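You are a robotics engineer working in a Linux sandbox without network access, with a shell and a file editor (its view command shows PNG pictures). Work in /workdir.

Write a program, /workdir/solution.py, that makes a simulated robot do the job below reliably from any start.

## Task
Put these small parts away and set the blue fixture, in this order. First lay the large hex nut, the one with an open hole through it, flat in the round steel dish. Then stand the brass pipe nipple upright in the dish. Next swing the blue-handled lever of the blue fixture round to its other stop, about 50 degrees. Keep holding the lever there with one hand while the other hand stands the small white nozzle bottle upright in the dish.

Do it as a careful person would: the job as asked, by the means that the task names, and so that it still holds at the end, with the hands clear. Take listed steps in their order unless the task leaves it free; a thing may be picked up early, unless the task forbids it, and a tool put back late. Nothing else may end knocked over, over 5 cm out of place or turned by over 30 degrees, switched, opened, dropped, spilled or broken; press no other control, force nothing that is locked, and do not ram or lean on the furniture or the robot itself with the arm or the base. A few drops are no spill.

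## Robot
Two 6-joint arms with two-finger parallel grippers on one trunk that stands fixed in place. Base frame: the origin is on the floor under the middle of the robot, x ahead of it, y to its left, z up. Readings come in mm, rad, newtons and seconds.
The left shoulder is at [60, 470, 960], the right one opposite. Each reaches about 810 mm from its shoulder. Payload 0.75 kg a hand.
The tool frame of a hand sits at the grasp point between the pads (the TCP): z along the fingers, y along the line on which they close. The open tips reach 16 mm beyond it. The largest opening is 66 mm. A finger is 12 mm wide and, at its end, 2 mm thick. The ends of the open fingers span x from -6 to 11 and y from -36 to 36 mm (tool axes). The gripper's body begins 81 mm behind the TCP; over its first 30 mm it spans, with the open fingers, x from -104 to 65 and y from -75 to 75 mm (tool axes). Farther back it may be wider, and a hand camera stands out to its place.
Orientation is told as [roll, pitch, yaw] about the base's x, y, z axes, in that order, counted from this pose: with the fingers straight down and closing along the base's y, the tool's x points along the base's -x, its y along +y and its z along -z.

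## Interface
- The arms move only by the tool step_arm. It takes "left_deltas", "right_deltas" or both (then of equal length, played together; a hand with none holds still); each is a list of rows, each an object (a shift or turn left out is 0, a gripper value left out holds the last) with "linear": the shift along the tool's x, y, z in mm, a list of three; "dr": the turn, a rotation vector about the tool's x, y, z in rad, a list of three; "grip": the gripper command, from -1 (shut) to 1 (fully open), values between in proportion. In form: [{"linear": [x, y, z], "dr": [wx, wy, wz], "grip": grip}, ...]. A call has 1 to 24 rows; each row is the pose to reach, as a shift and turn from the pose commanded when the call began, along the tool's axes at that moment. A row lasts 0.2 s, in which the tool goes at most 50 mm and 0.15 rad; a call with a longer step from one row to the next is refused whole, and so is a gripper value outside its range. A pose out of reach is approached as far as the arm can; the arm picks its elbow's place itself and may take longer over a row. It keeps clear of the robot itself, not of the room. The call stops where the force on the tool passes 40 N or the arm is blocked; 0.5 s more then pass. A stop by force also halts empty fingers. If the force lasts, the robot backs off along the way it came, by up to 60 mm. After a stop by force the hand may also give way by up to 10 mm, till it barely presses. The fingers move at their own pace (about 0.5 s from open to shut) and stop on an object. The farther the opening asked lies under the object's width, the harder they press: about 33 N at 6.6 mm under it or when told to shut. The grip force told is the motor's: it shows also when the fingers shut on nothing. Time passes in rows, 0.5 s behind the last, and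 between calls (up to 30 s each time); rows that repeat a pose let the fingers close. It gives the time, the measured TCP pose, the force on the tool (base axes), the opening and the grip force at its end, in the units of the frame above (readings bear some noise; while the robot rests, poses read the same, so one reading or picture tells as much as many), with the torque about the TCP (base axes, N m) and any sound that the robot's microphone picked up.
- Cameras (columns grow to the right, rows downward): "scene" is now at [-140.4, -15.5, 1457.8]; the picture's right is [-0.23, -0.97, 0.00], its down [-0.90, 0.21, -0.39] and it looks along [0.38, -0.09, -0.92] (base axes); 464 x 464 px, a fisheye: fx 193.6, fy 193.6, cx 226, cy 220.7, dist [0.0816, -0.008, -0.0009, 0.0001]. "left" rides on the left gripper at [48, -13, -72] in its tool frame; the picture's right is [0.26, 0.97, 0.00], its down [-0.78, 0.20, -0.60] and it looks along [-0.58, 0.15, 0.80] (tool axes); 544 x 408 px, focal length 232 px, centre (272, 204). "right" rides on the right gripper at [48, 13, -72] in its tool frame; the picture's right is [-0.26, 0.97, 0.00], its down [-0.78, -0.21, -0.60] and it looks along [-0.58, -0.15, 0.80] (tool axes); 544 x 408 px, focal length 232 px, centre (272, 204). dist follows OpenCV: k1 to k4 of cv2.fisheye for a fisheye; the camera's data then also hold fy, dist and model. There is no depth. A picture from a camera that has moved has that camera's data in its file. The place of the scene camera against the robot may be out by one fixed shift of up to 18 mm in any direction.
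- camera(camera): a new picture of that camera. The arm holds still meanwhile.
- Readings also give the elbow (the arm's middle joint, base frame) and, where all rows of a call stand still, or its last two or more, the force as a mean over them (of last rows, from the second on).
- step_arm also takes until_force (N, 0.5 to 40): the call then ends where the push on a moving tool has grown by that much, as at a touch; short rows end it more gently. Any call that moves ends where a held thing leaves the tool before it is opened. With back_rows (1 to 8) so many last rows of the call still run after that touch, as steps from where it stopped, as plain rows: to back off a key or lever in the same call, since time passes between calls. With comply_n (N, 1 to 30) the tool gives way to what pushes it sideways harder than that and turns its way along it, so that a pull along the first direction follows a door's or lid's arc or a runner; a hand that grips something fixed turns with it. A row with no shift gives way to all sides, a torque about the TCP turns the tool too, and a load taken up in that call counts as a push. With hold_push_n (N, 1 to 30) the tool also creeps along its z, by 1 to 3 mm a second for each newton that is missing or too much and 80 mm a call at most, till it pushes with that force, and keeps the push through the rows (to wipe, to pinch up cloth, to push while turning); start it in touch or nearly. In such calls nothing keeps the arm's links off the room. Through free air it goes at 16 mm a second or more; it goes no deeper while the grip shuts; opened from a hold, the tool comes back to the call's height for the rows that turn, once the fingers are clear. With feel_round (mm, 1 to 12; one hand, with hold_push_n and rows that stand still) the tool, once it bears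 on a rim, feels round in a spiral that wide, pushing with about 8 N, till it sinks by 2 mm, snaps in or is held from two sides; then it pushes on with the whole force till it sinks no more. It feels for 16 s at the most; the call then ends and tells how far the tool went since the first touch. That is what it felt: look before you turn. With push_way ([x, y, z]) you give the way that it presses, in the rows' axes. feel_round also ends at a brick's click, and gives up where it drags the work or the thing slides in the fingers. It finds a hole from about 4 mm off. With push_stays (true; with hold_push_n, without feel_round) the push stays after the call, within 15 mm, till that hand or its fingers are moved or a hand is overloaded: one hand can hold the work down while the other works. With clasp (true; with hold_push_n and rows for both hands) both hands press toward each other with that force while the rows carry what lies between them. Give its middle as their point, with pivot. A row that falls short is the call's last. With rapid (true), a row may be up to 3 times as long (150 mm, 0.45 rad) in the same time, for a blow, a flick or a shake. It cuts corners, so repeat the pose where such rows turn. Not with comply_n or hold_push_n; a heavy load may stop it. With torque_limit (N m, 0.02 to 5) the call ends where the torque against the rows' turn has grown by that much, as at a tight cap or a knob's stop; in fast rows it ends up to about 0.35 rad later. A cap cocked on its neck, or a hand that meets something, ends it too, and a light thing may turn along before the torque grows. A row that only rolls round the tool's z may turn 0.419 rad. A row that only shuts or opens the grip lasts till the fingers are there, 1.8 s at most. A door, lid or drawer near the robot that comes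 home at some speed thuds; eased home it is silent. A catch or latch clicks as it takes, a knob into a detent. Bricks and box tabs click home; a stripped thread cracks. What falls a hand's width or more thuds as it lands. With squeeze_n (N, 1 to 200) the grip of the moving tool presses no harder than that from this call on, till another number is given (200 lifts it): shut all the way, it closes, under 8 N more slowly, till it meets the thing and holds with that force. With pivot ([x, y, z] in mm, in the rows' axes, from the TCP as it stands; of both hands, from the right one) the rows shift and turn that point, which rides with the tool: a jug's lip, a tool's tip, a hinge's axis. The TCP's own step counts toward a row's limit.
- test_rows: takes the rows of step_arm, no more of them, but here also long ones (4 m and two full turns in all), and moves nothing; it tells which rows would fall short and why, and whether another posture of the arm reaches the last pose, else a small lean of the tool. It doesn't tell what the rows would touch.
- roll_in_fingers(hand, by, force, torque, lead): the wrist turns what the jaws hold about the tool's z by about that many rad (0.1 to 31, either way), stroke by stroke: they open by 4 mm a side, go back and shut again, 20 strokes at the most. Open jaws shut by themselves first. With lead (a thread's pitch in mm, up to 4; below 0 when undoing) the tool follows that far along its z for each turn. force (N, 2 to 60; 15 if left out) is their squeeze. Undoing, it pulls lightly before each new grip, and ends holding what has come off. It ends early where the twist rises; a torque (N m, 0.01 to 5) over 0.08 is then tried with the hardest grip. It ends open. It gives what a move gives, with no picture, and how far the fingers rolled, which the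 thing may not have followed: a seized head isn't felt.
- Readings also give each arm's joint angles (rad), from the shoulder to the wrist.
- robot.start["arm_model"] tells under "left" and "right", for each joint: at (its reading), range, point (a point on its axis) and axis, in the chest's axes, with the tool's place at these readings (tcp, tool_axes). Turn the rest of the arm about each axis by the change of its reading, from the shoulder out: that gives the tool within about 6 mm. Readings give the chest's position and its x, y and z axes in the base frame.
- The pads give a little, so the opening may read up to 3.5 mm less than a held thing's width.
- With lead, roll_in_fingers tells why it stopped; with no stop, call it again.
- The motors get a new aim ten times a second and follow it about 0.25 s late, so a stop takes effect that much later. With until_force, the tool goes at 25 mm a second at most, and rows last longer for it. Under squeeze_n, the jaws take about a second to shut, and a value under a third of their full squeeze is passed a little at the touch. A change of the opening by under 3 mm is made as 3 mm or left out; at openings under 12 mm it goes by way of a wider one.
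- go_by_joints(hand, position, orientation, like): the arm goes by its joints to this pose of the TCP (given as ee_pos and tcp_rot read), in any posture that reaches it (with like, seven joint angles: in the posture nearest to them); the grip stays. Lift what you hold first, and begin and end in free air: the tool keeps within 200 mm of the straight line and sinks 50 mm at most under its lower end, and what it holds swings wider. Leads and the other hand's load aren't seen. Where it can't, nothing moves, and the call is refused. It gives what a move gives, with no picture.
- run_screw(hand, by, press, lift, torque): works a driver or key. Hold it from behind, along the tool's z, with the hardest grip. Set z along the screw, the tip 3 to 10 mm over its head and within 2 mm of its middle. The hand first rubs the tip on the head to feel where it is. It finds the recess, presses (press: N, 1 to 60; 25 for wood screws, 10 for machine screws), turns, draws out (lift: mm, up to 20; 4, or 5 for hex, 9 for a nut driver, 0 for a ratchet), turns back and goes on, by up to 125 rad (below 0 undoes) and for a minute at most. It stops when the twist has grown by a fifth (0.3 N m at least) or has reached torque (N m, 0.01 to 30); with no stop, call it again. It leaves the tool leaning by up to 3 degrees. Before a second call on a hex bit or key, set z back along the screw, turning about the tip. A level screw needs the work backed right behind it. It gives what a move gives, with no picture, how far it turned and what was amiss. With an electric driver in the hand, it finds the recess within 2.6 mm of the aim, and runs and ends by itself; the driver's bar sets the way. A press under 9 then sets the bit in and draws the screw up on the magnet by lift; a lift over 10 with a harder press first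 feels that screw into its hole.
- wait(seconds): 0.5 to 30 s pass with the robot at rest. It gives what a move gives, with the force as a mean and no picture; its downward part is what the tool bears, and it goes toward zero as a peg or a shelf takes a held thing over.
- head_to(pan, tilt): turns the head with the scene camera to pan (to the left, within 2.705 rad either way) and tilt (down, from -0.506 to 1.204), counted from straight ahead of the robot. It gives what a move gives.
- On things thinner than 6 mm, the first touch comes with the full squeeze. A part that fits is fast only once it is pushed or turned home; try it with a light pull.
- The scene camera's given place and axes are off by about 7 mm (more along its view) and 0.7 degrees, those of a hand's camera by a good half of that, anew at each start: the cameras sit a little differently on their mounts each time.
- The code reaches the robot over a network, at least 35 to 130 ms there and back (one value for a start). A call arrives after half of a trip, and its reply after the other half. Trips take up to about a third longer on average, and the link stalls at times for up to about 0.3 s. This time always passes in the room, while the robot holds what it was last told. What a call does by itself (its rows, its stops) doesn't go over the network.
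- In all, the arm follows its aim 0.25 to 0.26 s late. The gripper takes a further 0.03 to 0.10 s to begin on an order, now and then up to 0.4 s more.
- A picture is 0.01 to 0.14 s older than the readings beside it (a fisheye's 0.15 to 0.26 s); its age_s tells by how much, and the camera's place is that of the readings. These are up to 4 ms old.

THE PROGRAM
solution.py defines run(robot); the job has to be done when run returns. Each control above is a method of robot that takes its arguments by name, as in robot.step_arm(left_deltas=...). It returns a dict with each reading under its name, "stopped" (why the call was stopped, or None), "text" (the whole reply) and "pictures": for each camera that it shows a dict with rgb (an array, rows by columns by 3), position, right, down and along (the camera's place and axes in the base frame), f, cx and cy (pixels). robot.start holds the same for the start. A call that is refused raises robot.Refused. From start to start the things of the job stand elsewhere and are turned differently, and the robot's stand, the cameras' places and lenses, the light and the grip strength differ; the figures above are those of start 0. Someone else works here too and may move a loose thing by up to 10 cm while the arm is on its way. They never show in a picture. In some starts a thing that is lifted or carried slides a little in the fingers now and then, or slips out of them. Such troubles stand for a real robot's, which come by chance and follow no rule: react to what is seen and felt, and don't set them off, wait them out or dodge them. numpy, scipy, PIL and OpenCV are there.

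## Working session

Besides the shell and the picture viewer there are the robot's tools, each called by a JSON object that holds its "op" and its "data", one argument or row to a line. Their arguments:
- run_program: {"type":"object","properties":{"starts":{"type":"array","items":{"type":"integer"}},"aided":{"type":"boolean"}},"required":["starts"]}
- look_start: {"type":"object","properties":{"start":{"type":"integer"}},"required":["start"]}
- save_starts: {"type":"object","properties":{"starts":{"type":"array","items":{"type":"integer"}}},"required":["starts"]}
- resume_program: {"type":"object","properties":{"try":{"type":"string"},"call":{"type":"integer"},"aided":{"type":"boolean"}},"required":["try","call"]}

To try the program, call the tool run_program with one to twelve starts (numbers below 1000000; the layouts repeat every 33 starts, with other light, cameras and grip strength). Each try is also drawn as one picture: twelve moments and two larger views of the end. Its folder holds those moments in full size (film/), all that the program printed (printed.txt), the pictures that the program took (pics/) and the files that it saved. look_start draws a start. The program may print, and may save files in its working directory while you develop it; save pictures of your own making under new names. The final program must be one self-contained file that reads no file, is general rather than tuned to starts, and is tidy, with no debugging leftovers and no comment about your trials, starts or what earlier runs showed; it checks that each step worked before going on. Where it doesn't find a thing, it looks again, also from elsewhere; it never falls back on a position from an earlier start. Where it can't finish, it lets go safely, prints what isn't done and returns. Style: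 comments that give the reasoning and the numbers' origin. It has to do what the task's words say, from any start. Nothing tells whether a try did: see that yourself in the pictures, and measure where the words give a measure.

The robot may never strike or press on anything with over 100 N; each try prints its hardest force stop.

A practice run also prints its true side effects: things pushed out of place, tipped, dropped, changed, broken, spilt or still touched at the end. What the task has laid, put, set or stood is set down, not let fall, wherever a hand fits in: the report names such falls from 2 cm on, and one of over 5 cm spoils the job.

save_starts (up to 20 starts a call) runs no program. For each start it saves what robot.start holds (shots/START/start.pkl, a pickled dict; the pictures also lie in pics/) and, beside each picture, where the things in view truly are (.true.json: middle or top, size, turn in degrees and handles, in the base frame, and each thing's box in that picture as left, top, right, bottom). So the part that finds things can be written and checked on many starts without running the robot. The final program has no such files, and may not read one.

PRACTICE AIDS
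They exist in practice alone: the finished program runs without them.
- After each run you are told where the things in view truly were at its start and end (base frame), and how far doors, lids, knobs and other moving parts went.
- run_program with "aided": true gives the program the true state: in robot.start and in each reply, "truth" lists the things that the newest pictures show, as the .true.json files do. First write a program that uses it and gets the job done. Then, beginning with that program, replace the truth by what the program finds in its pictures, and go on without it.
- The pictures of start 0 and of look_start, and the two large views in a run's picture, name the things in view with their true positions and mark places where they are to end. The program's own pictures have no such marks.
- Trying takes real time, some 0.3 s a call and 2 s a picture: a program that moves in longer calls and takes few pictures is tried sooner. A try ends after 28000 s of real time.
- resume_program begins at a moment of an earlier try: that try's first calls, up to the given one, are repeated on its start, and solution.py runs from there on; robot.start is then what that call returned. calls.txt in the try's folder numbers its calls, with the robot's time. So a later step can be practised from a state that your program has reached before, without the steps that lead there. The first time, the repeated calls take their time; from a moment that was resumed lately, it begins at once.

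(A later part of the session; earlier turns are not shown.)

```bash
cd /workdir && cat src/p4_room.py
```

```text
# --------------------------------------------------------------------------------------
# Planning. The hand and forearm are a set of balls; a pose costs the more, the nearer they
# come to anything and the nearer the joints come to their limits.
# --------------------------------------------------------------------------------------

PAD = np.array([3.0, 0.0, 9.0])  # the spot on the pads that is brought to the part (tool frame)
# Balls (x, y, z, radius) in the tool frame, from the gripper's given spans and from pictures of it.
# A finger's y counts from its inner face.
FINGER_BALLS = np.array([[0, 1, 14, 2], [8, 1, 14, 2], [-2, 4, 3, 4], [8, 4, 3, 4], [-5, 5, -8, 5], [9, 5, -8, 5],
                         [-10, 9, -26, 8], [11, 9, -26, 8], [-18, 14, -50, 12], [14, 14, -50, 12.0]])
BODY_BALLS = np.array([[x, y, -96, 17] for x in (-25, 10) for y in (-60, -30, 0, 30, 60)]  # the fingers' rail
                      + [[55, y, -80, 14] for y in (-25, -2)]  # the camera
                      + [[-82, y, -112, 28] for y in (-15, 15)]  # the bracket opposite it
                      + [[0, 0, z, 45.0] for z in (-145, -190)])  # the wrist
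FOREARM_RADIUS = 42.0
BLOCKED = 100.0  # the cost of reaching 1 mm into something, or beyond the arm's range

# The fixture's blocks: x, y from the lever's pivot and top over the bench, with the lever at rest
# pointing to LEVER_REST. They are its top plate and body, its base, its side plate and three bolts.
LEVER_REST = np.radians(-48)
FIXTURE = [((-190, -75), (125, 335), 85), ((-190, 3), (125, 370), 65), ((-140, -13), (-100, 125), 45)]
FIXTURE += [((x - 35, x + 35), (y - 35, y + 35), 144) for x, y in ((-40, 311), (-27, 129), (-76, -48))]
# The impact driver's blocks about its battery's middle (back and front, half width, bottom and top):
# battery, foot, grip, trigger, the round head as two crossed blocks, and the socket.
DRIVER = [((-62, 62), 41, (0, 45)), ((-58, 55), 37, (45, 72)), ((-48, 15), 21, (72, 200)), ((0, 40), 14, (155, 200)),
          ((-78, 58), 33, (210, 246)), ((-78, 58), 22, (194, 262)), ((58, 102), 13, (215, 241))]
DISH_FLOOR, DISH_FLAT = 4.0, 58.0  # height and radius of its flat floor
CLUTTER_HEIGHT = 33.0  # the tools and fittings that lie about are no higher than a hammer's head
CLUTTER_GRID = Grid((200, -300), (940, 760), 2.0)
MM_PER_RAD = 350.0  # weighs turns against shifts


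def spread_out(poses, step):
    """Poses along the straight legs between the given ones, at most a step apart."""
    poses = np.array(poses, float)
    path = [poses[:1]]
    for a, b in zip(poses, poses[1:]):
        count = int(np.ceil(max(length((b - a)[:3]), MM_PER_RAD * length((b - a)[3:]), 1e-6) / step))
        path.append(a + (b - a) * np.linspace(0, 1, count + 1)[1:, None])
    return np.concatenate(path)


def beyond(*excesses):
    """Signed distance from a body, given by how far a point lies beyond each of its square faces."""
    excesses = np.array(excesses)
    return np.sqrt((np.maximum(excesses, 0) ** 2).sum(0)) + np.minimum(excesses.max(0), 0)


def over(value, limit):
    return np.maximum(value - limit, 0)


def lifted(pose):
    """The pose that just lifts a part; drawing back a little keeps a stretched arm within its reach."""
    return backed_off(raised(pose, 12), 10)


def is_upright(place):
    return abs(np.sin(place[4])) < 0.3


class Hold:
    """How a part sits in the fingers, given the hand's pose and the part's place at one moment."""

    def __init__(self, part, width, pose, place):
        self.part, self.width = part, width
        self.by_flats = min(part.grips, key=lambda grip: abs(grip[1] - width))[2]
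        tool = tool_axes(pose)
        self.offset = (place[:3] - pose[:3]) @ tool
        axes = tool.T @ body_axes(place)
        self.slant = np.arctan2(-axes[0, 2], -axes[2, 2])  # the tool's tilt at which the part is upright
        self.spin = np.arctan2(axes[1, 0], axes[1, 1])
        rims = [part.reach * heading(ANGLES[::6]) + end * part.height / 2 * UP for end in (-1, 0, 1)]
        self.balls = np.c_[self.offset + np.concatenate(rims) @ axes.T, np.zeros(18)]

    def place(self, pose):
        return np.r_[pose[:3] + tool_axes(pose) @ self.offset, pose[3], self.slant - pose[4], self.spin]

    def poses(self, floors, yaws, lean=0.0):
        """The hand's poses that rest the part on points of a floor, upright or leaning that much."""
        poses = np.concatenate([floors, np.stack(np.broadcast_arrays(yaws, self.slant - lean), -1)], -1)
        poses[..., 2] += self.part.radius if lean else self.part.height / 2
        poses[..., :3] -= tool_axes(poses) @ self.offset
        return unwound("left", poses)

    @property
    def release_opening(self):
        return self.width + 15  # clears the part despite the arm's play of some 3 mm, yet not the dish's wall


class Room:
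    """What the left arm has to keep clear of, in the frame in which its own camera sees it."""

    def __init__(self, calibration):
        self.calibration = calibration
        self.blocks = []  # (middle, yaw, half sizes)
        self.things = {}  # the dish and the parts: shape to its place as last seen
        self.roughness = np.full(CLUTTER_GRID.shape, 9, np.float32)
        self.ledges = []  # the blocks that a part can rest on

    @property
    def bench(self):
        return self.calibration.level

    def add_block(self, origin, yaw, xs, ys, zs):
        middle, half = np.mean([xs, ys, zs], 1), np.ptp([xs, ys, zs], axis=1) / 2
        self.blocks.append((np.r_[origin[:2], self.bench] + turn(2, yaw) @ middle, yaw, half))

    def add_fixture(self, pivot, azimuth):
        for xs, ys, top in FIXTURE:
            self.add_block(pivot, azimuth - LEVER_REST, xs, ys, (-50, top))
        self.ledges = self.blocks[-len(FIXTURE):][:2]

    def add_driver(self, place):
        for xs, y, zs in DRIVER:
            self.add_block(place, place[3] + place[5], xs, (-y, y), zs)
        # Left of the driver stands a tall gearbox, and nothing is needed from there.
        self.add_block(place, 0.0, (-330, 330), (130, 700), (0, 300))

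    def floors(self):
        """(height, test for points) of the levels on which a thing may rest."""
        def on(middle, yaw, half):
            # The right arm has measured the fixture, and the arms' frames differ by up to 30 mm.
            return lambda points: (np.abs((points - middle) @ turn(2, yaw)) < half + 30)[..., :2].all(-1)

        in_reach = on(np.array([570.0, 200.0, 0.0]), 0.0, np.array([300.0, 470.0, 0.0]))
        return ([(self.bench, lambda points: in_reach(points) & ~self.in_dish(points)), (self.bench + DISH_FLOOR, self.in_dish)]
                + [(block[0][2] + block[2][2], on(*block)) for block in self.ledges])

    def in_dish(self, places, margin=0.0):
        """Whether places lie over the dish's flat floor; never, while the dish is missing."""
        return length(places[..., :2] - self.things.get(DISH, np.full(2, np.inf))[:2]) < DISH_FLAT + margin

    def map_clutter(self, view):
        """Bare bench is evenly bright within 18 mm; a spot that any picture shows so is bare."""
        image, valid = view.from_above(smooth(view.log, 0.8), CLUTTER_GRID, self.bench + 6)
        valid &= length(CLUTTER_GRID.points(0)[..., :2] - view.place[:2]) < 2.6 * (view.place[2] - self.bench)
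        window = np.ones((9, 9), np.uint8)
        span = cv2.morphologyEx(smooth(image, 1.0), cv2.MORPH_GRADIENT, window)
        self.roughness = np.where(cv2.erode(valid.astype(np.uint8), window), np.minimum(self.roughness, span), self.roughness)

    def clutter_gap(self):
        """A map of the level distance from the nearest clutter, the known things left out."""
        bare = (self.roughness < 0.42).astype(np.uint8)  # bare bench spans under 0.3, things over 0.45
        for shape, place in self.things.items():
            for end in (-1, 0, 1):
                point = place[:3] + end * shape.height / 2 * body_axes(place)[:, 2]
                cv2.circle(bare, CLUTTER_GRID.cell(point).round().astype(int).tolist(), int((shape.reach + 16) / CLUTTER_GRID.step), 1, -1)
        inside, outside = (np.minimum(cv2.distanceTransform(mask, cv2.DIST_L2, 3), 100) for mask in (1 - bare, bare))
        return (outside - inside) * CLUTTER_GRID.step + 4  # the window has widened all things

    def gaps(self, points, ignore=None):
        """Signed distances of points from the nearest known thing on the bench."""
        gaps = np.full(points.shape[:-1], np.inf)
        for middle, yaw, half in self.blocks:
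            gaps = np.minimum(gaps, beyond(*np.moveaxis(np.abs((points - middle) @ turn(2, yaw)) - half, -1, 0)))
        for shape, place in self.things.items():
            if shape is not ignore:
                x, y, z = np.moveaxis((points - place[:3]) @ body_axes(place), -1, 0)
                radius = np.hypot(x, y)
                gap = beyond(radius - shape.reach, np.abs(z) - shape.height / 2)
                if shape is DISH:  # hollow above its floor and its wall, which rises by 3 in 2
                    depth = z + DISH.height / 2 - DISH_FLOOR
                    gap = np.maximum(gap, np.minimum(depth, (2 * depth - 3 * (radius - DISH_FLAT)) / 3.6))
                gaps = np.minimum(gaps, gap)
        return gaps

    def cost(self, poses, opening, hold=None, ignore=None):
        """The cost of each pose. Clutter is only guessed at, so it never blocks one."""
        axes = tool_axes(poses)
        q = inverse("left", poses[:, :3], axes)
        _, _, elbow, wrist = forward("left", q)
        balls = np.concatenate([FINGER_BALLS, FINGER_BALLS * [1, -1, 1, 1], BODY_BALLS] + ([hold.balls] if hold else []))
        hand = np.tile(balls[:, :3], (len(poses), 1, 1))
        hand[:, :2 * len(FINGER_BALLS), 1] += np.outer(opening, np.repeat([0.5, -0.5], len(FINGER_BALLS)))
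        forearm = wrist[:, None] + (elbow - wrist)[:, None] * np.linspace(0, 0.8, 5)[:, None]
        centres = np.concatenate([poses[:, None, :3] + hand @ np.swapaxes(axes, -1, -2), forearm], 1)
        radii = np.r_[balls[:, 3], [FOREARM_RADIUS] * 5]
        # The farther from the fingertips, the less surely a ball's place is known.
        wanted = np.r_[np.clip(12 - 0.12 * balls[:, 2], 10, 35), [35] * 5]
        gaps = np.minimum(self.gaps(centres, ignore), centres[..., 2] - self.bench) - radii
        clutter = beyond(sample(self.clutter_gap(), CLUTTER_GRID.cell(centres)), centres[..., 2] - self.bench - CLUTTER_HEIGHT) - radii
        cost = 10 * (over(1, gaps / wanted) ** 2).sum(1) + 3 * (np.minimum(over(1, clutter / wanted), 2) ** 2).sum(1)
        if hold:  # in case it slips, a part is carried low and off the bench's edge, where the fixture ends
            middle, yaw, half = self.ledges[0]
            part = poses[:, :3] + axes @ hold.offset
            cost += (over(part[:, 2] - self.bench, 150) / 25) ** 2
            cost += (over(45, (part - middle) @ heading(yaw) + half[0]) / 12) ** 2
        # The wrist reaches 606 mm with the arm straight; near that, and with the wrist straight, the joints race.
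        reach = length(poses[:, :3] - HAND_LENGTH * axes[..., 2] - SHOULDER["left"])
        roll, pitch, spin = np.abs(q[:, 3:].T)
        cost += (over(reach, 562) / 8) ** 2 + 20 * over(0.6, pitch) ** 2
        excess = (over(0, gaps.min(1)) + over(reach, 604) + over(170, length((wrist - SHOULDER["left"])[:, :2]))
                  + 100 * (over(0.25, pitch) + over(pitch, 2.1) + over(roll, 2.0) + over(spin, 2.9)))
        return cost + BLOCKED * (excess + (excess > 0))

    @staticmethod
    def awkwardness(poses):
        """The calibration holds best with the hand pointing down and a little ahead of the arm."""
        return 4 * (poses[:, 4] - 0.2) ** 2 + wrap(poses[:, 3] - bearing(poses[:, :3] - SHOULDER["left"])) ** 2

    def route(self, start, goal, opening, hold=None):
        """The cheapest way by two corners, each above its end and drawn in to the shoulder or back
        along the fingers; None if all are blocked."""
        def corners(end):
            inward = np.r_[-heading(bearing(end[:3] - SHOULDER["left"])), 0, 0]
            poses = [raised(end, lift) + pull * inward for lift in (0, 25, 50, 90, 150) for pull in (0, 60, 140)]
            if end[4] > 1:  # a nearly level hand may have to dip, or it would come in line with the forearm
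                poses += [np.r_[pose[:4], 0.7] for pose in poses[3:12]]
            return poses + [backed_off(end, distance) for distance in (60, 120, 200)]

        limit = max(self.cost(start[None], opening, hold)[0], BLOCKED) + BLOCKED / 2

        def price(a, b):
            costs = self.cost(spread_out([a, b], 15.0), opening, hold)
            return costs[1:].sum() + 0.5 * len(costs) if costs.max() < limit else np.inf

        firsts, lasts = [(price(start, c), c) for c in corners(start)], [(price(c, goal), c) for c in corners(goal)]
        # The middle leg costs at least its length, so most pairs need not be worked out.
        pairs = sorted(((a + b + length((first - last)[:3]) / 30, a + b, first, last)
                        for (a, first), (b, last) in itertools.product(firsts, lasts)), key=lambda pair: pair[0])
        best, way = np.inf, None
        for bound, ends, first, last in pairs:
            if bound >= best:
                break
            total = ends + price(first, last)
            if total < best:
                best, way = total, [first, last, goal]
        return way

    def vantage(self, point, distance, opening, hold=None, unlike=None):
        """A free pose whose fingers point at a place, which is then in the clear part of the picture; or None.
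        If possible it looks from at least 30 degrees off the view `unlike`."""
        ahead = bearing(point[:3] - SHOULDER["left"])
        options = np.array(list(itertools.product(ahead + np.linspace(-1.2, 1.2, 9), np.linspace(0, 1, 11), (1, 1.25, 1.5))))
        poses = np.c_[np.tile(point[:3], (len(options), 1)), options[:, :2]]
        poses = backed_off(poses, distance * options[:, 2:])
        cost = self.cost(poses, opening, hold) + self.awkwardness(poses) + 8 * (options[:, 2] - 1)
        if unlike is not None:
            cost += BLOCKED / 3 * (tool_axes(poses)[..., 2] @ unit(point[:3] - unlike.tcp) > np.cos(np.pi / 6))
        return poses[cost.argmin()] if cost.min() < BLOCKED else None

    def dish_spots(self, part):
        """Points of the dish's floor where a part may stand, and what each costs."""
        dish = self.things[DISH]
        away = bearing(dish[:3] - SHOULDER["left"])
        radii, angles = np.array(list(itertools.product((12, 22, 30, 36), ANGLES[::3]))).T
        spots = dish[:3] + (DISH_FLOOR - DISH.height / 2) * UP + radii[:, None] * heading(away + angles)
        # Three parts fit on a ring; the later ones get the side that the hand comes from, so it need not reach over.
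        wish = heading(away + {NUT: 1, NIPPLE: -1, BOTTLE: 3}[part] * SIXTH) * 30
        cost = (length((spots - dish[:3] - wish)[:, :2]) / (15 if part is BOTTLE else 8)) ** 2
        for other, place in self.things.items():
            if other not in (DISH, part):
                gap = length((spots - place[:3])[:, :2]) - part.reach - (other.reach if is_upright(place) else other.height / 2)
                cost += (over(20, gap) / 4) ** 2 + BLOCKED * (gap < 6)
        return spots, cost

    def bench_spots(self, part):
        """Bare points of the bench within easy reach, where a part may be put down for a new grip."""
        spots = CLUTTER_GRID.points(self.bench)[::15, ::15].reshape(-1, 3)
        room = np.minimum(sample(self.clutter_gap(), CLUTTER_GRID.cell(spots)), self.gaps(spots + 15 * UP, part))
        cost = (over(90, room) / 12) ** 2 + BLOCKED * (room < 40) + ((length(spots - SHOULDER["left"]) - 480) / 40) ** 2 + over(380, spots[:, 0])
        best = np.argsort(cost)[:12]
        return spots[best], cost[best]

    def release(self, hold, in_dish, lean=0.0):
        """(cost, spot, yaw) of the best way to put a held part down, in the dish or on the bench."""
        spots, spot_cost = self.dish_spots(hold.part) if in_dish else self.bench_spots(hold.part)
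        index, turns = np.array(list(itertools.product(range(len(spots)), range(-6, 7)))).T
        turns = turns * np.pi / (7 if lean else 12)
        poses = hold.poses(spots[index], bearing(spots[index] - SHOULDER["left"]) + turns, lean)
        cost = spot_cost[index] + self.awkwardness(poses) + self.cost(poses, hold.release_opening, ignore=hold.part)
        if lean:  # it can be stood up later if its top points to the robot's side
            cost += 12 * (1 + np.sign(lean) * np.cos(turns))
        best = np.argsort(cost)[:30]
        cost = cost[best] + sum(0.5 * self.cost(way, hold.release_opening, ignore=hold.part)
                                for way in (raised(poses[best], 40), backed_off(poses[best], 40)))
        best = best[cost.argmin()]
        return cost.min(), spots[index[best]], poses[best, 3]

    def disposals(self, hold, use_dish=True):
        """Yields (cost, spot, yaw, lean) for the ways in which the hand can put a part down, best first:
        into the dish, upright on the bench, or at least laid there so that it can be stood up."""
        options = [(0, True, 0.0)] * use_dish + [(BLOCKED, False, 0.0)]
        if abs(hold.slant) > 0.6:
            options.append((2 * BLOCKED, False, np.sign(hold.slant) * np.pi / 2))
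        for extra, in_dish, lean in options:
            cost, spot, yaw = self.release(hold, in_dish, lean)
            if cost < BLOCKED:
                yield cost + extra, spot, yaw, lean

    def grasp(self, part, place):
        """(pose, opening, hold) of the best grasp, with a view to putting the part down afterwards; or None."""
        axis, choices = body_axes(place)[:, 2], []
        for (height, width, flats), tilt in itertools.product(part.grips, np.linspace(-0.8, 1.3, 43)):
            # A hex or a lying part that is taken askew turns into line between the pads.
            if is_upright(place):
                askew = np.repeat([0, -0.2, 0.2] if flats else np.arange(-3, 5) * SIXTH / 8, 6)
                yaws = place[3] + place[5] + SIXTH / 2 + askew + np.arange(len(askew)) * SIXTH
                across = np.full(len(yaws), 2 * part.reach)
                # Where there are flats, they give the surer grip; beside them a fingertip may catch on their corners.
                unsure = 60 * askew ** 2 if flats else (len(part.spins) > 1) * (12 + 15 * askew ** 2)
            else:
                askew = np.repeat(np.linspace(-0.9, 0.9, 13), 2)
                yaws = bearing(axis) + askew + np.arange(len(askew)) * np.pi
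                across = 2 * part.reach * np.cos(askew) + part.height * np.abs(np.sin(askew))
                unsure = 100 * askew ** 2 + 12 * (len(part.spins) > 1 and not flats)
            openings = np.minimum(across + 20, FULL_OPENING)
            poses = np.c_[np.tile(place[:3] + (height - part.height / 2) * axis, (len(yaws), 1)), yaws, np.full(len(yaws), tilt)]
            poses[:, :3] -= tool_axes(poses) @ PAD
            poses = unwound("left", poses)
            ways = (backed_off(poses, 45), backed_off(poses, 110), lifted(poses))
            cost = (unsure + self.awkwardness(poses) + self.cost(poses, openings, ignore=part)
                    + sum(0.5 * self.cost(way, openings, ignore=part) for way in ways))
            # An upright part is held alike from all sides, a lying one differently from its two ends.
            sides = 1 if is_upright(place) else 2
            for side in range(sides):
                k = side + sides * cost[side::sides].argmin()
                choices.append((cost[k], poses[k], openings[k], Hold(part, width, poses[k], place)))
        best, chosen = np.inf, None
        for cost, pose, opening, hold in sorted(choices, key=lambda choice: choice[0]):
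            if cost >= min(best, 3 * BLOCKED):
                break
            total = cost + next(self.disposals(hold), [np.inf])[0]
            if total < best:
                best, chosen = total, (pose, opening, hold)
        return chosen
```

```bash
cd /workdir && cat src/p5_arm.py; sed -n 1,260p src/p6_job.py
```

```text
# --------------------------------------------------------------------------------------
# Moving an arm. Poses are true ones; the calibration and the joints' friction are allowed for.
# --------------------------------------------------------------------------------------

FAST, CARRY, SLOW = 32.0, 20.0, 6.0  # mm a row of 0.2 s


class Arm:
    def __init__(self, robot, side):
        self.robot, self.side = robot, side
        self.calibration = Calibration(side)
        self.take(robot.start)
        self.command = self.reading.copy()
        self.lead = np.zeros(6)  # command minus reading, midway between a joint's two ways of moving
        self.stopped = None  # why the last call was stopped

    def take(self, reply):
        self.reading = np.array(reply[self.side + "_joint angles"])[[0, 1, 3, 4, 5, 6]] * JOINT_SIGN[self.side]
        self.opening = reply[self.side + "_width"]

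    @property
    def pose(self):
        joints = self.reading + self.calibration.offsets(self.reading)
        return unwound(self.side, as_pose(*forward(self.side, joints)[:2]))

    def look(self):
        return View(self.robot.camera(camera=self.side)["pictures"][self.side], self.calibration, self.opening)

    def readings_at(self, poses):
        q = inverse(self.side, poses[:, :3], tool_axes(poses))
        return q - self.calibration.offsets(q)

    def friction(self, q):
        """How far each joint trails its command while it moves; the shoulder's grows with its load."""
        band = np.tile([0.003, 0.0, 0.008, 0.006, 0.005, 0.006], (len(q), 1))
        band[:, 1] = 0.010 + 0.011 * length((forward(self.side, q)[3] - SHOULDER[self.side])[:, :2]) / 550
        return band

    def follow(self, poses, step, opening=None):
        """Goes through the poses in straight legs. False if the robot stopped the move."""
        for _ in range(10):
            path = spread_out([self.pose, *poses], step)
            if self.play(path, step, opening):
                return True
            # With the arm nearly straight, friction alone reads as 35 to 40 N, so such a stop means no touch.
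            if "force" not in self.stopped or length(forward(self.side, self.reading)[3] - SHOULDER[self.side]) < 578:
                break
            distances = length((path - self.pose)[:, :3])
            poses = path[min(np.argmax(distances < distances.min() + 3) + 1, len(path) - 1):]
        return False

    def play(self, path, step, opening):
        if step > SLOW:  # the last row is split, so that the arm does not swing past its aim
            path = np.r_[path[:-1], path[-2] + (path[-1] - path[-2]) * np.array([[0.55], [0.85], [1.0]])]
        q = self.readings_at(path)
        q += (self.reading - q[0]) * np.linspace(1, 0, len(q))[:, None]
        band = self.friction(q)
        # Each joint is commanded ahead by its friction, in the way in which it is to move.
        way = np.clip((self.command - self.reading - self.lead) / band[0], -1, 1)
        turned_at, commands = q[0], []
        for target, width in zip(q[1:], band[1:]):
            moves = np.abs(target - turned_at) > 0.0015
            way = np.where(moves, np.sign(target - turned_at), way)
            turned_at = np.where(moves, target, turned_at)
            commands.append(target + self.lead + way * width)
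        before = self.reading
        if not self.send(commands, opening):
            return False
        # What is left over is the arm's sag. It changes slowly; a sudden change is more likely a touch.
        trail = self.command - self.reading
        moved = (np.abs(way) == 1) & (np.abs(self.reading - before) > 0.003)
        lead = np.where(moved, trail - way * band[-1], np.clip(self.lead, trail - band[-1], trail + band[-1]))
        self.lead += np.clip(lead - self.lead, -0.012, 0.012)
        return True

    def push(self, poses):
        """Adds the way from the first pose through the others to the command, wherever the arm
        has got to. That keeps the joints' friction as it is, and is meant for moves in touch."""
        q = self.readings_at(spread_out(poses, SLOW))
        return self.send(self.command + q[1:] - q[0])

    def relax(self):
        """Takes all strain out of the joints."""
        return self.send([self.reading + self.lead])

    def send(self, commands, opening=None, **options):
        """Plays joint commands as step_arm rows."""
        queue = []
        for a, b in zip([self.command, *commands], commands):
            (p, axes, _, _), (p_next, axes_next, _, _) = forward(self.side, a), forward(self.side, b)
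            angle = Rotation.from_matrix(axes.T @ axes_next).magnitude()
            count = int(max(length(p_next - p) / 44, angle / 0.11)) + 1  # within a row's 50 mm and 0.15 rad
            queue += [a + (b - a) * (k + 1) / count for k in range(count)]
        for start in range(0, len(queue), 24):
            chunk = np.array(queue[start:start + 24])
            origin, axes, _, _ = forward(self.side, self.command)
            tcps, aims, _, _ = forward(self.side, chunk)
            turns = Rotation.from_matrix(axes.T @ aims).as_rotvec()
            rows = [{"linear": shift.tolist(), "dr": dr.tolist()} for shift, dr in zip((tcps - origin) @ axes, turns)]
            if opening is not None:
                rows[0]["grip"] = float(np.clip(2 * opening / FULL_OPENING - 1, -1, 1))
            reply = self.robot.step_arm(**{self.side + "_deltas": rows}, **options)
            self.take(reply)
            self.command = chunk[-1]
            self.stopped = reply["stopped"]
            if self.stopped:  # the robot has dropped the old command
                self.command = self.reading.copy()
                return False
        return True

    def miss(self, pose):
        """How far the hand is from a grasp. Sideways counts half, as the fingers centre the thing."""
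        return length((self.pose - pose)[:3] @ tool_axes(pose) * [1, 0.5, 1])

    def settle(self, pose):
        """Corrects what friction has left of the way to a grasp; True if the pads (12 mm wide) will meet the thing.
        The hand comes anew along its fingers, because the arm errs the same way on the same path."""
        for tolerance in (3.0, 3.5, 4.0, 4.5, 5.0):
            if not tolerance < self.miss(pose) < 15:  # farther off, something is in the way
                break
            self.follow([backed_off(pose, 22), pose], SLOW)
        return self.miss(pose) < 5

    def grip(self, opening, squeeze=200):
        """Opens or shuts to a width, and waits till the fingers are there."""
        return self.send([self.command] * 4, opening, squeeze_n=squeeze)


# --------------------------------------------------------------------------------------
# The job. The left hand moves the parts and the right hand works the lever.
# --------------------------------------------------------------------------------------

# A sweep of the left camera over the bench, with the hand 160 mm or more above it. The first
# poses keep near the robot; the others are taken only as far as the room then allows.
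NEAR_SWEEP = np.array([[310, 190, 1110, -0.9, 0.2], [270, 390, 1100, -0.5, 0.1], [300, 280, 1090, -0.5, 0.25],
                       [390, 270, 1060, -0.2, 0.55], [400, 370, 1040, 0.1, 0.8], [400, 420, 1050, 0.55, 1.1]])
FAR_SWEEP = np.array([[480, 290, 1060, 0.9, 1.1], [520, 290, 1040, 0.3, 0.7]])
# The same for the right camera, over the end of the bench on that side.
LEVER_SWEEP = np.array([[480, -300, 1120, -0.6, 0], [480, -420, 1120, -0.6, 0], [540, -200, 1120, -0.6, 0.0]])
# Looks at the lever from differing sides: the aim along and across it, the hand's yaw against it, tilt and distance.
LEVER_LOOKS = [(70, 60, 0.5, 0.35, 190), (70, -60, 0.3, 0.2, 200), (90, 0, 0.8, 0.35, 120), (110, 0, 0, 0.15, 120)]
LEVER_GRIP, LEVER_WIDTH = 120.0, 28.0  # where the blue grip's middle is from the pivot, and its thickness
SWING = np.radians(50)
# Ratings. From near by, a thing mostly rates over SURE, a look-alike never; but in a blurred picture both
# lie about 0.4. A look-alike then rates under CONFIRMED when the same place is seen from another side.
SURE, LIKELY, CONFIRMED = 0.55, 0.3, 0.35
STILL_THERE = 0.24  # half hidden by the fingers a thing still rates 0.3, and the place that it has left under 0.1
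LEVER_SURE = 0.6  # the lever rates over 0.8, and the fixture's blue edges under 0.5
PAD_GIVE = 3.5  # the opening reads up to this much less than the width of what is held
OVER_RIM = 55.0  # a part is brought over its spot at this height, which clears the dish's rim by 17 mm
ATTEMPTS = 7


class Setback(Exception):
    """Something did not go as planned."""


def leeway(shape, place, shift):
    """How far each number of a place may be off, if its position is off by about that much."""
    if is_upright(place):
        return [shift, shift, shift / 2, 0, 0, 0.12 * (len(shape.spins) > 1)]
    return [shift, shift, shift / 2, 0.1, 0.08, 0]


class Job:
    def __init__(self, robot):
        self.left, self.right = Arm(robot, "left"), Arm(robot, "right")
        self.room = Room(self.left.calibration)
        self.overview = []  # the pictures of the first sweep
        self.hold = None  # what the left hand carries
        self.lost = {}  # where a thing was last known to be, while it is missing
        self.set_down = []  # the parts that the hand has put in the dish
        self.lever = None  # its place as last seen by the right camera
        self.lever_rest = np.inf  # its azimuth before the swing, once that is measured

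    # ---- Looking round

    def survey(self):
        """Calibrates both arms and finds the dish and what stands in the way."""
        arm, calibration = self.left, self.left.calibration
        # Drawing back first keeps the hand away from the tall things on the bench's left.
        way = [np.r_[min(arm.pose[0], 300), arm.pose[1:3], 0, 0]]
        for pose in NEAR_SWEEP:
            if not arm.follow(way + [pose], FAST, FULL_OPENING):
                raise Setback("the left arm is blocked")
            way = []
            self.overview.append(arm.look())
        calibration.find_mount(self.overview)
        for view in self.overview:
            calibration.add(view)
        if not calibration.matches:
            raise Setback("the bench can't be made out")
        self.note_driver(self.overview[3:])
        for pose in FAR_SWEEP:
            if self.can_reach(pose):
                self.travel(pose)
                self.overview.append(arm.look())
                calibration.add(self.overview[-1])
        self.room.blocks = []
        self.note_driver(self.overview[3:])
        for view in self.overview:
            self.room.map_clutter(view)
        self.find_fixture()
        self.find(DISH)

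    def note_driver(self, views):
        rating, place = max((find_driver(view, self.room.bench) for view in views), key=lambda match: match[0])
        if rating > LIKELY:
            self.room.add_driver(place)

    def find_fixture(self):
        """Finds the lever, and with it the fixture. The right camera sees little bare bench, so that
        arm is calibrated on the lever, whose ends have to lie at the same level spots in all pictures."""
        arm, calibration = self.right, self.right.calibration
        calibration.level_guess, calibration.spread[-1] = self.room.bench + LEVER_HEIGHT, 2.0
        for pose in LEVER_SWEEP:
            arm.follow([pose], FAST, FULL_OPENING)
            views = [arm.look()]
            rating, self.lever = find_lever(views[0], calibration.level)
            if rating > LEVER_SURE:
                break
        else:
            raise Setback("the lever can't be found")
        for along, across, yaw, tilt, distance in LEVER_LOOKS:
            aim = np.r_[self.pivot[:2], calibration.level] + turn(2, self.lever[3]) @ [along, across, 0]
            arm.follow([backed_off(np.r_[aim, self.lever[3] + yaw, tilt], distance)], FAST)
            views.append(arm.look())
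        calibration.find_mount(views)
        for _ in range(2):
            calibration.views, ends = [], []
            for view in views:
                view.update()
                rating, place = find_lever(view, calibration.level)
                if rating > LEVER_SURE and length((place - self.lever)[:2]) < 60 and abs(wrap(place[3] - self.lever[3])) < 0.3:
                    calibration.views.append(view)
                    ends.append(view.project(place[:3] + np.outer([-0.5, 0.5], LEVER.height * body_axes(place)[:, 2])))
            calibration.matches = [(i, ends[i], j, ends[j]) for i, j in itertools.combinations(range(len(ends)), 2)]
            if calibration.matches:
                calibration.solve()
        self.sight_lever(120)
        self.lever_rest = self.lever[3]
        self.room.add_fixture(self.pivot, self.lever_rest)

    def look_at(self, point, distance, unlike=None):
        """A picture of a place from about that distance, or None if the hand can't get near."""
        pose = self.room.vantage(point, distance, self.left.opening, self.hold, unlike)
        if pose is None or not self.can_reach(pose):
            return None
        self.travel(pose)
        view = self.left.look()
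        if not self.hold:
            self.room.map_clutter(view)
        return view

    def best_match(self, shape, view, rests, within):
        """(rating, place) of the best match that lies within some distance of the camera."""
        found = [match for height, on_floor in self.room.floors()[:1 if shape is DISH else None]
                 for match in search(shape, view, rests(height), lambda p: on_floor(p) & (length(p - view.place) < within))]
        return max(found, key=lambda match: match[0], default=(0, None))

    def haunts(self, shape):
        """Places to look for a thing: where it was, where the first sweep hints at it, then everywhere."""
        last = self.room.things.pop(shape, self.lost.get(shape))
        if last is not None:
            self.lost[shape] = last
            yield last[:3]
            # It may have been moved by up to 100 mm, or have rolled as far.
            yield from last[:3] + 90 * heading(bearing(SHOULDER["left"] - last[:3]) + np.array([0, 2, -2]) * SIXTH)
        if shape is BOTTLE:  # it belongs on the fixture
            yield from (middle + (half[2] + 30) * UP for middle, _, half in self.room.ledges[:1])
        hints = sorted((self.best_match(shape, view, shape.upright, 800) for view in self.overview), key=lambda match: -match[0])
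        yield from (place[:3] for rating, place in hints if rating > LIKELY - 0.05)
        yield from (middle + half[2] * UP for middle, _, half in self.room.ledges)
        for k, x in enumerate((330, 480, 630, 760)):
            yield from (np.array([x, y, self.room.bench]) for y in range(-50, 560, 150)[::(-1) ** k])

    def find(self, shape):
        """Looks about until the thing shows plainly from near by, or fairly well from two sides, and notes its place."""
        distance = 170 if shape is DISH else 125
        seen, doubted = [], []
        for aim in self.haunts(shape):
            if any(length((aim - other)[:2]) < 35 for other in seen):
                continue
            seen.append(aim)
            view = self.look_at(aim, distance)
            while view is not None:
                rating, place = self.best_match(shape, view, shape.upright, 420)
                if rating < SURE and shape is not DISH:
                    rating, place = max((rating, place), self.best_match(shape, view, shape.lying, 330), key=lambda match: match[0])
                if rating > SURE and length((place[:3] - aim)[:2]) < 70:
                    return self.note(shape, place)
                if rating < LIKELY or sum(length((place - other)[:2]) < 35 for other in doubted) > 1:
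                    break
                doubted.append(place)
                aim, view = place[:3], self.look_at(place, distance, view)
                if view is not None:
                    place = refine(shape, [view], place, leeway(shape, place, 4))
                    if rating_at(shape, view, place) > CONFIRMED:
                        return self.note(shape, place)
        raise Setback(f"the {shape.name} can't be found")

    def note(self, shape, place):
        """Takes over a thing's new place; what stands in the dish goes along with it."""
        old = self.room.things.get(shape, self.lost.get(shape, place))
        if shape is DISH:
            for part in self.set_down:
                if part in self.room.things:
                    self.room.things[part][:3] += (place - old)[:3]
        if shape.reversible and not is_upright(place):
            # Its ends look alike. Its top points as it did before or, if it has toppled, away from where it stood.
            top = (place - old)[:3] if is_upright(old) else body_axes(old)[:, 2]
            if body_axes(place)[:, 2] @ top < 0:
                place = np.r_[place[:3], place[3] + np.pi, np.pi - place[4], -place[5]]
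        self.room.things[shape] = place

    def track(self, shape, views, shift, needed=CONFIRMED):
        """Measures a thing again near its known place. False if it is not to be seen there."""
        place = self.room.things[shape]
        place = refine(shape, views, place, leeway(shape, place, shift))
        # Against a bright or coloured background its own colour may not show; the outline will do then.
        seen = max(fit_at(shape, views[-1], place), rating_at(shape, views[-1], place)) > needed
        if seen:
            self.note(shape, place)
        return seen

    # ---- Moving the parts

    def move(self, way, step):
        """Moves the left hand, and makes sure that it got there and still has what it carried."""
        arrived = self.left.follow(way, step)
        if self.hold and self.left.opening < self.hold.width - PAD_GIVE:
            # The fingers get time to shut: they may have caught the part again at a thinner spot.
            part = self.hold.part
            self.left.grip(0, part.squeeze)
            if self.left.opening < 2:
                self.lost[part], self.hold = self.hold.place(self.left.pose), None
                self.lost[part][2] = self.room.bench + part.radius
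                raise Setback(f"the {part.name} slipped out of the fingers")
            self.hold.width = self.left.opening
            self.measure_hold(self.left.look())
        if not arrived:
            raise Setback("the left arm was stopped")

    def can_reach(self, goal):
        return self.room.route(self.left.pose, goal, self.left.opening, self.hold) is not None

    def travel(self, goal):
        way = self.room.route(self.left.pose, goal, self.left.opening, self.hold)
        if way is None:
            raise Setback("there is no free way for the left hand")
        self.move(way, CARRY if self.hold else FAST)

    def pick_up(self, part):
        arm, planned = self.left, self.room.things[part]
        grasp = self.room.grasp(part, planned)
        if grasp is None:
            raise Setback(f"the hand can't get at the {part.name}")
        first, opening, hold = grasp
        self.travel(backed_off(first, 110))
        arm.grip(opening)
        # The part is measured anew from ever nearer, so that the arm's errors drop out.
        views = []
        for distance, step, shift in ((45, CARRY, 6), (0, SLOW, 3), (0, SLOW, 2)):
            views.append(arm.look())
            # Two views tell the distance better, but the arm's play may keep them from agreeing.
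            if not any(self.track(part, views[-count:], shift, STILL_THERE) for count in (2, 1)):
                raise Setback(f"the {part.name} is not where it was")
            place = self.room.things[part]
            pose = first + np.r_[0, 0, 0, (place - planned)[3] + hold.by_flats * (place - planned)[5], 0]
            pose[:3] = place[:3] - tool_axes(pose) @ hold.offset
            if length((arm.pose - pose)[:3]) > 8:
                self.move([backed_off(pose, distance + 25), backed_off(pose, distance)], step)
        if not arm.settle(pose):
            raise Setback(f"the hand did not get to the {part.name}")
        arm.grip(0, part.squeeze)
        if not hold.width - PAD_GIVE < arm.opening < hold.width * HEXAGON.max() + 2:
            raise Setback(f"the fingers got no proper grip on the {part.name}")
        self.hold = Hold(part, arm.opening, arm.pose, self.room.things.pop(part))
        if part in self.set_down:
            self.set_down.remove(part)
        self.move([lifted(pose)], SLOW)
        self.measure_hold(arm.look())

    def measure_hold(self, view):
        """Sees how the part sits in the fingers now, for it may have slid or turned."""
        hold, pose = self.hold, as_pose(view.tcp, view.tool)
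        before = hold.place(pose)
        # It slides downward, and by less than a pad's length if it is still held.
```

```bash
cd /workdir && sed -n 261,510p src/p6_job.py
```

```text
        slid = before - np.arange(25)[:, None] * np.r_[UP, 0, 0, 0]
        place = slid[Template(hold.part, view, before, 100).fit(slid, 4).argmax()]
        place = refine(hold.part, [view], place, [2, 2, 2, 0, 0.08, 0.12 * (len(hold.part.spins) > 1)])
        # Much of the part is hidden, so only a clearly better fit counts as a change.
        if fit_at(hold.part, view, place) > max(fit_at(hold.part, view, before) + 0.08, LIKELY):
            self.hold = Hold(hold.part, hold.width, pose, place)

    def hover(self, spot, yaw, lean):
        """Brings the part 14 mm above a spot, measuring the dish and the hold on the way down.
        Returns the pose that sets it down, or None if the plan no longer holds."""
        in_dish = self.room.in_dish(spot)
        for height, shift in ((OVER_RIM, 8), (14, 3)):
            goal = raised(self.hold.poses(spot, yaw, lean), height)
            if height > DISH.height:
                self.travel(goal)
            else:
                self.move([goal], SLOW)
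            view = self.left.look()
            self.measure_hold(view)
            if in_dish:
                before = self.room.things[DISH]
                if self.track(DISH, [view], shift, STILL_THERE):
                    spot = spot + (self.room.things[DISH] - before)[:3]
                elif height > DISH.height:
                    self.find(DISH)
                    return None
            pose = self.hold.poses(spot, yaw, lean)
            if self.room.cost(pose[None], self.hold.release_opening)[0] > BLOCKED:
                return None
        return pose

    def put_down(self, use_dish=True):
        """Sets the held part down, in the dish if the grip allows, and draws back."""
        part = self.hold.part
        for _ in range(4):
            for _, spot, yaw, lean in self.room.disposals(self.hold, use_dish):
                if self.can_reach(raised(self.hold.poses(spot, yaw, lean), OVER_RIM)):
                    break
            else:
                raise Setback(f"there is no room to put the {part.name} down")
            pose = self.hover(spot, yaw, lean)
            if pose is not None:
                break
        else:
            raise Setback(f"the {part.name} can't be brought to its place")
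        self.lower(pose)
        self.let_go()
        if self.room.in_dish(spot):
            self.set_down.append(part)

    def lower(self, pose):
        """Goes down till the part rests. The force reading is mostly friction, but the arm is soft
        (about 1 N a mm), so a touch shows as the hand staying behind its command."""
        arm = self.left
        self.move([raised(pose, -1)], SLOW)
        for _ in range(5):
            before = arm.pose
            if not arm.push([before, raised(before, -3)]) or before[2] - arm.pose[2] < 1.2:
                break
        arm.relax()

    def let_go(self):
        arm, hold, self.hold = self.left, self.hold, None
        pose = arm.pose
        self.room.things[hold.part] = hold.place(pose)
        arm.grip(hold.release_opening)
        self.move([backed_off(pose, 36)], SLOW)
        self.move([backed_off(pose, 100)], CARRY)

    def is_put_away(self, part):
        place = self.room.things.get(part)
        return part in self.set_down and place is not None and is_upright(place) and self.room.in_dish(place, 2 - part.radius)

    def check_dish(self):
        """Looks whether all that was put in the dish rests there as it should."""
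        self.left.grip(FULL_OPENING)
        view = self.look_at(self.room.things[DISH], 120) or self.left.look()
        if not self.track(DISH, [view], 6):
            self.find(DISH)
        for part in self.set_down:
            if part in self.room.things:
                self.room.things[part][4] = 0  # the question is whether it is upright
            if part not in self.room.things or not self.track(part, [view], 4):
                self.find(part)

    def back_out(self):
        """After a setback: frees the hand and lifts it, without letting anything fall."""
        arm = self.left
        arm.relax()
        if not self.hold:
            arm.grip(max(arm.opening, 50))
        low = over(self.room.bench + 90, arm.pose[2]) > 0 or self.room.cost(arm.pose[None], arm.opening)[0] > BLOCKED / 4
        if low:
            arm.follow([backed_off(arm.pose, 50)], SLOW)

    def put_away(self, *parts):
        """Sees to it that these parts rest upright in the dish, in this order."""
        trouble = None
        for _ in range(ATTEMPTS):
            try:
                if DISH not in self.room.things:
                    self.find(DISH)
                left_over = [part for part in parts if not self.is_put_away(part)]
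                if left_over and not self.hold:
                    self.find(left_over[0])
                    self.pick_up(left_over[0])
                if self.hold:
                    self.put_down()
                self.check_dish()
                if all(map(self.is_put_away, parts)):
                    return
            except Setback as setback:
                trouble = setback
                self.back_out()
        raise Setback(trouble or "it would not stay upright in the dish")

    # ---- The lever

    @property
    def pivot(self):
        """Taken at the height of the grip, which is what the hand has to meet."""
        grip = self.lever[:3] + (LEVER_GRIP - HUB_TO_LEVER) * body_axes(self.lever)[:, 2]
        return grip - LEVER_GRIP * heading(self.lever[3])

    def lever_pose(self, azimuth):
        """The right hand's pose across the blue grip when the lever points that way."""
        yaw = min(azimuth, self.lever_rest + SWING)  # turning on past the stop would only twist the pads on the grip
        pose = np.r_[self.pivot + LEVER_GRIP * heading(azimuth), yaw, 0.35]  # the tilt shortens the arm's reach
        pose[:3] -= tool_axes(pose)[:, 2] * 6  # the pads still span the grip's thickest line, and the tips clear the bench
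        return pose

    def sight_lever(self, distance):
        """Measures the lever from straight behind its grasp, or failing that from farther back."""
        for back in (distance, 160, 220):
            self.right.follow([backed_off(self.lever_pose(self.lever[3]), back)], CARRY)
            view = self.right.look()
            place = refine(LEVER, [view], self.lever, [4, 4, 3, 0.03, 0.02, 0])
            rating, place = max((rating_at(LEVER, view, place), place), find_lever(view, self.right.calibration.level),
                                key=lambda match: match[0])
            if rating > LEVER_SURE:
                self.lever = place
                return
        raise Setback("the lever can't be seen")

    def holds_lever(self):
        return LEVER_WIDTH - 7 < self.right.opening < LEVER_WIDTH + 5  # the pads give; its bare rod is 17 mm thick

    def take_lever(self):
        arm = self.right
        for _ in range(3):
            arm.grip(LEVER_WIDTH + 24)
            self.sight_lever(120)
            self.sight_lever(50)
            pose = self.lever_pose(self.lever[3])
            if arm.follow([pose], SLOW) and arm.settle(pose):
                arm.grip(0, 16)  # light, so that the pads can creep along it as it turns
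                if self.holds_lever():
                    return
        raise Setback("the lever can't be gripped")

    def swing_lever(self):
        """Turns the lever to its other stop and leaves the hand holding it there."""
        arm = self.right
        self.take_lever()
        start = self.lever[3]
        gripped_at = bearing(arm.pose[:3] - self.pivot)

        def azimuth():
            return start + wrap(bearing(arm.pose[:3] - self.pivot) - gripped_at)

        def arc(a, b):
            return [self.lever_pose(angle) for angle in np.linspace(a, b, 2 + int(abs(b - a) / 0.08))]

        # Seen from above it turns counter-clockwise, toward the bench. The last part goes in steps
        # of 3 degrees (6 mm), until the hand falls behind: that presses on the stop with under 10 N.
        nearly = self.lever_rest + SWING - 0.14
        for _ in range(3):
            if azimuth() > nearly or arm.follow(arc(azimuth(), nearly)[1:], SLOW):
                break
        for _ in range(9):
            before = azimuth()
            if not arm.push(arc(before, before + 0.05)):
                arm.follow(arc(azimuth(), azimuth() + 0.04)[1:], SLOW)
            if azimuth() - before < 0.015 and azimuth() - self.lever_rest > SWING - 0.1:
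                break
        else:
            raise Setback("the lever did not come to its stop")
        if not self.holds_lever():
            raise Setback("the lever slipped out of the fingers")
        # A light push of 3 mm stays, to hold it against the stop.
        self.lever = np.r_[self.pivot + HUB_TO_LEVER * heading(azimuth()), azimuth(), np.pi / 2, 0]
        arm.relax()
        arm.push(arc(self.lever[3], self.lever[3] + 0.025))

    def release_lever(self):
        self.right.relax()
        self.right.grip(LEVER_WIDTH + 24)
        self.right.follow([backed_off(self.right.pose, 36)], SLOW)
        self.sight_lever(120)

    def leave_lever(self):
        """Lets the lever go and sees to it that it stays at its stop; its angle is measured to within a degree."""
        for _ in range(3):
            self.release_lever()
            if self.lever[3] - self.lever_rest > SWING - np.radians(2):
                return
            self.swing_lever()
        raise Setback("the lever does not stay at its stop")

    # ---- Giving up

    def free_left_hand(self):
        if self.hold:
            self.put_down(use_dish=False)

    def free_right_hand(self):
        if self.right.opening < LEVER_WIDTH + 5:
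            self.release_lever()


def run(robot):
    job = Job(robot)
    steps = [("finding the things", job.survey),
             ("laying the nut in the dish", lambda: job.put_away(NUT)),
             ("standing the nipple in the dish", lambda: job.put_away(NUT, NIPPLE)),
             ("swinging the lever", job.swing_lever),
             ("standing the bottle in the dish", lambda: job.put_away(NUT, NIPPLE, BOTTLE)),
             ("leaving the lever at its stop", job.leave_lever)]
    for number, (_, step) in enumerate(steps):
        try:
            step()
        except (Setback, robot.Refused) as trouble:
            print(f"Stopped: {trouble}. Not done: {', '.join(name for name, _ in steps[number:])}.")
            break
    else:
        print("The nut, the nipple and the bottle are in the dish, and the lever is at its other stop.")
    for free in (job.free_left_hand, job.free_right_hand):
        try:
            free()
        except (Setback, robot.Refused) as trouble:
            print(f"While letting go: {trouble}.")
```

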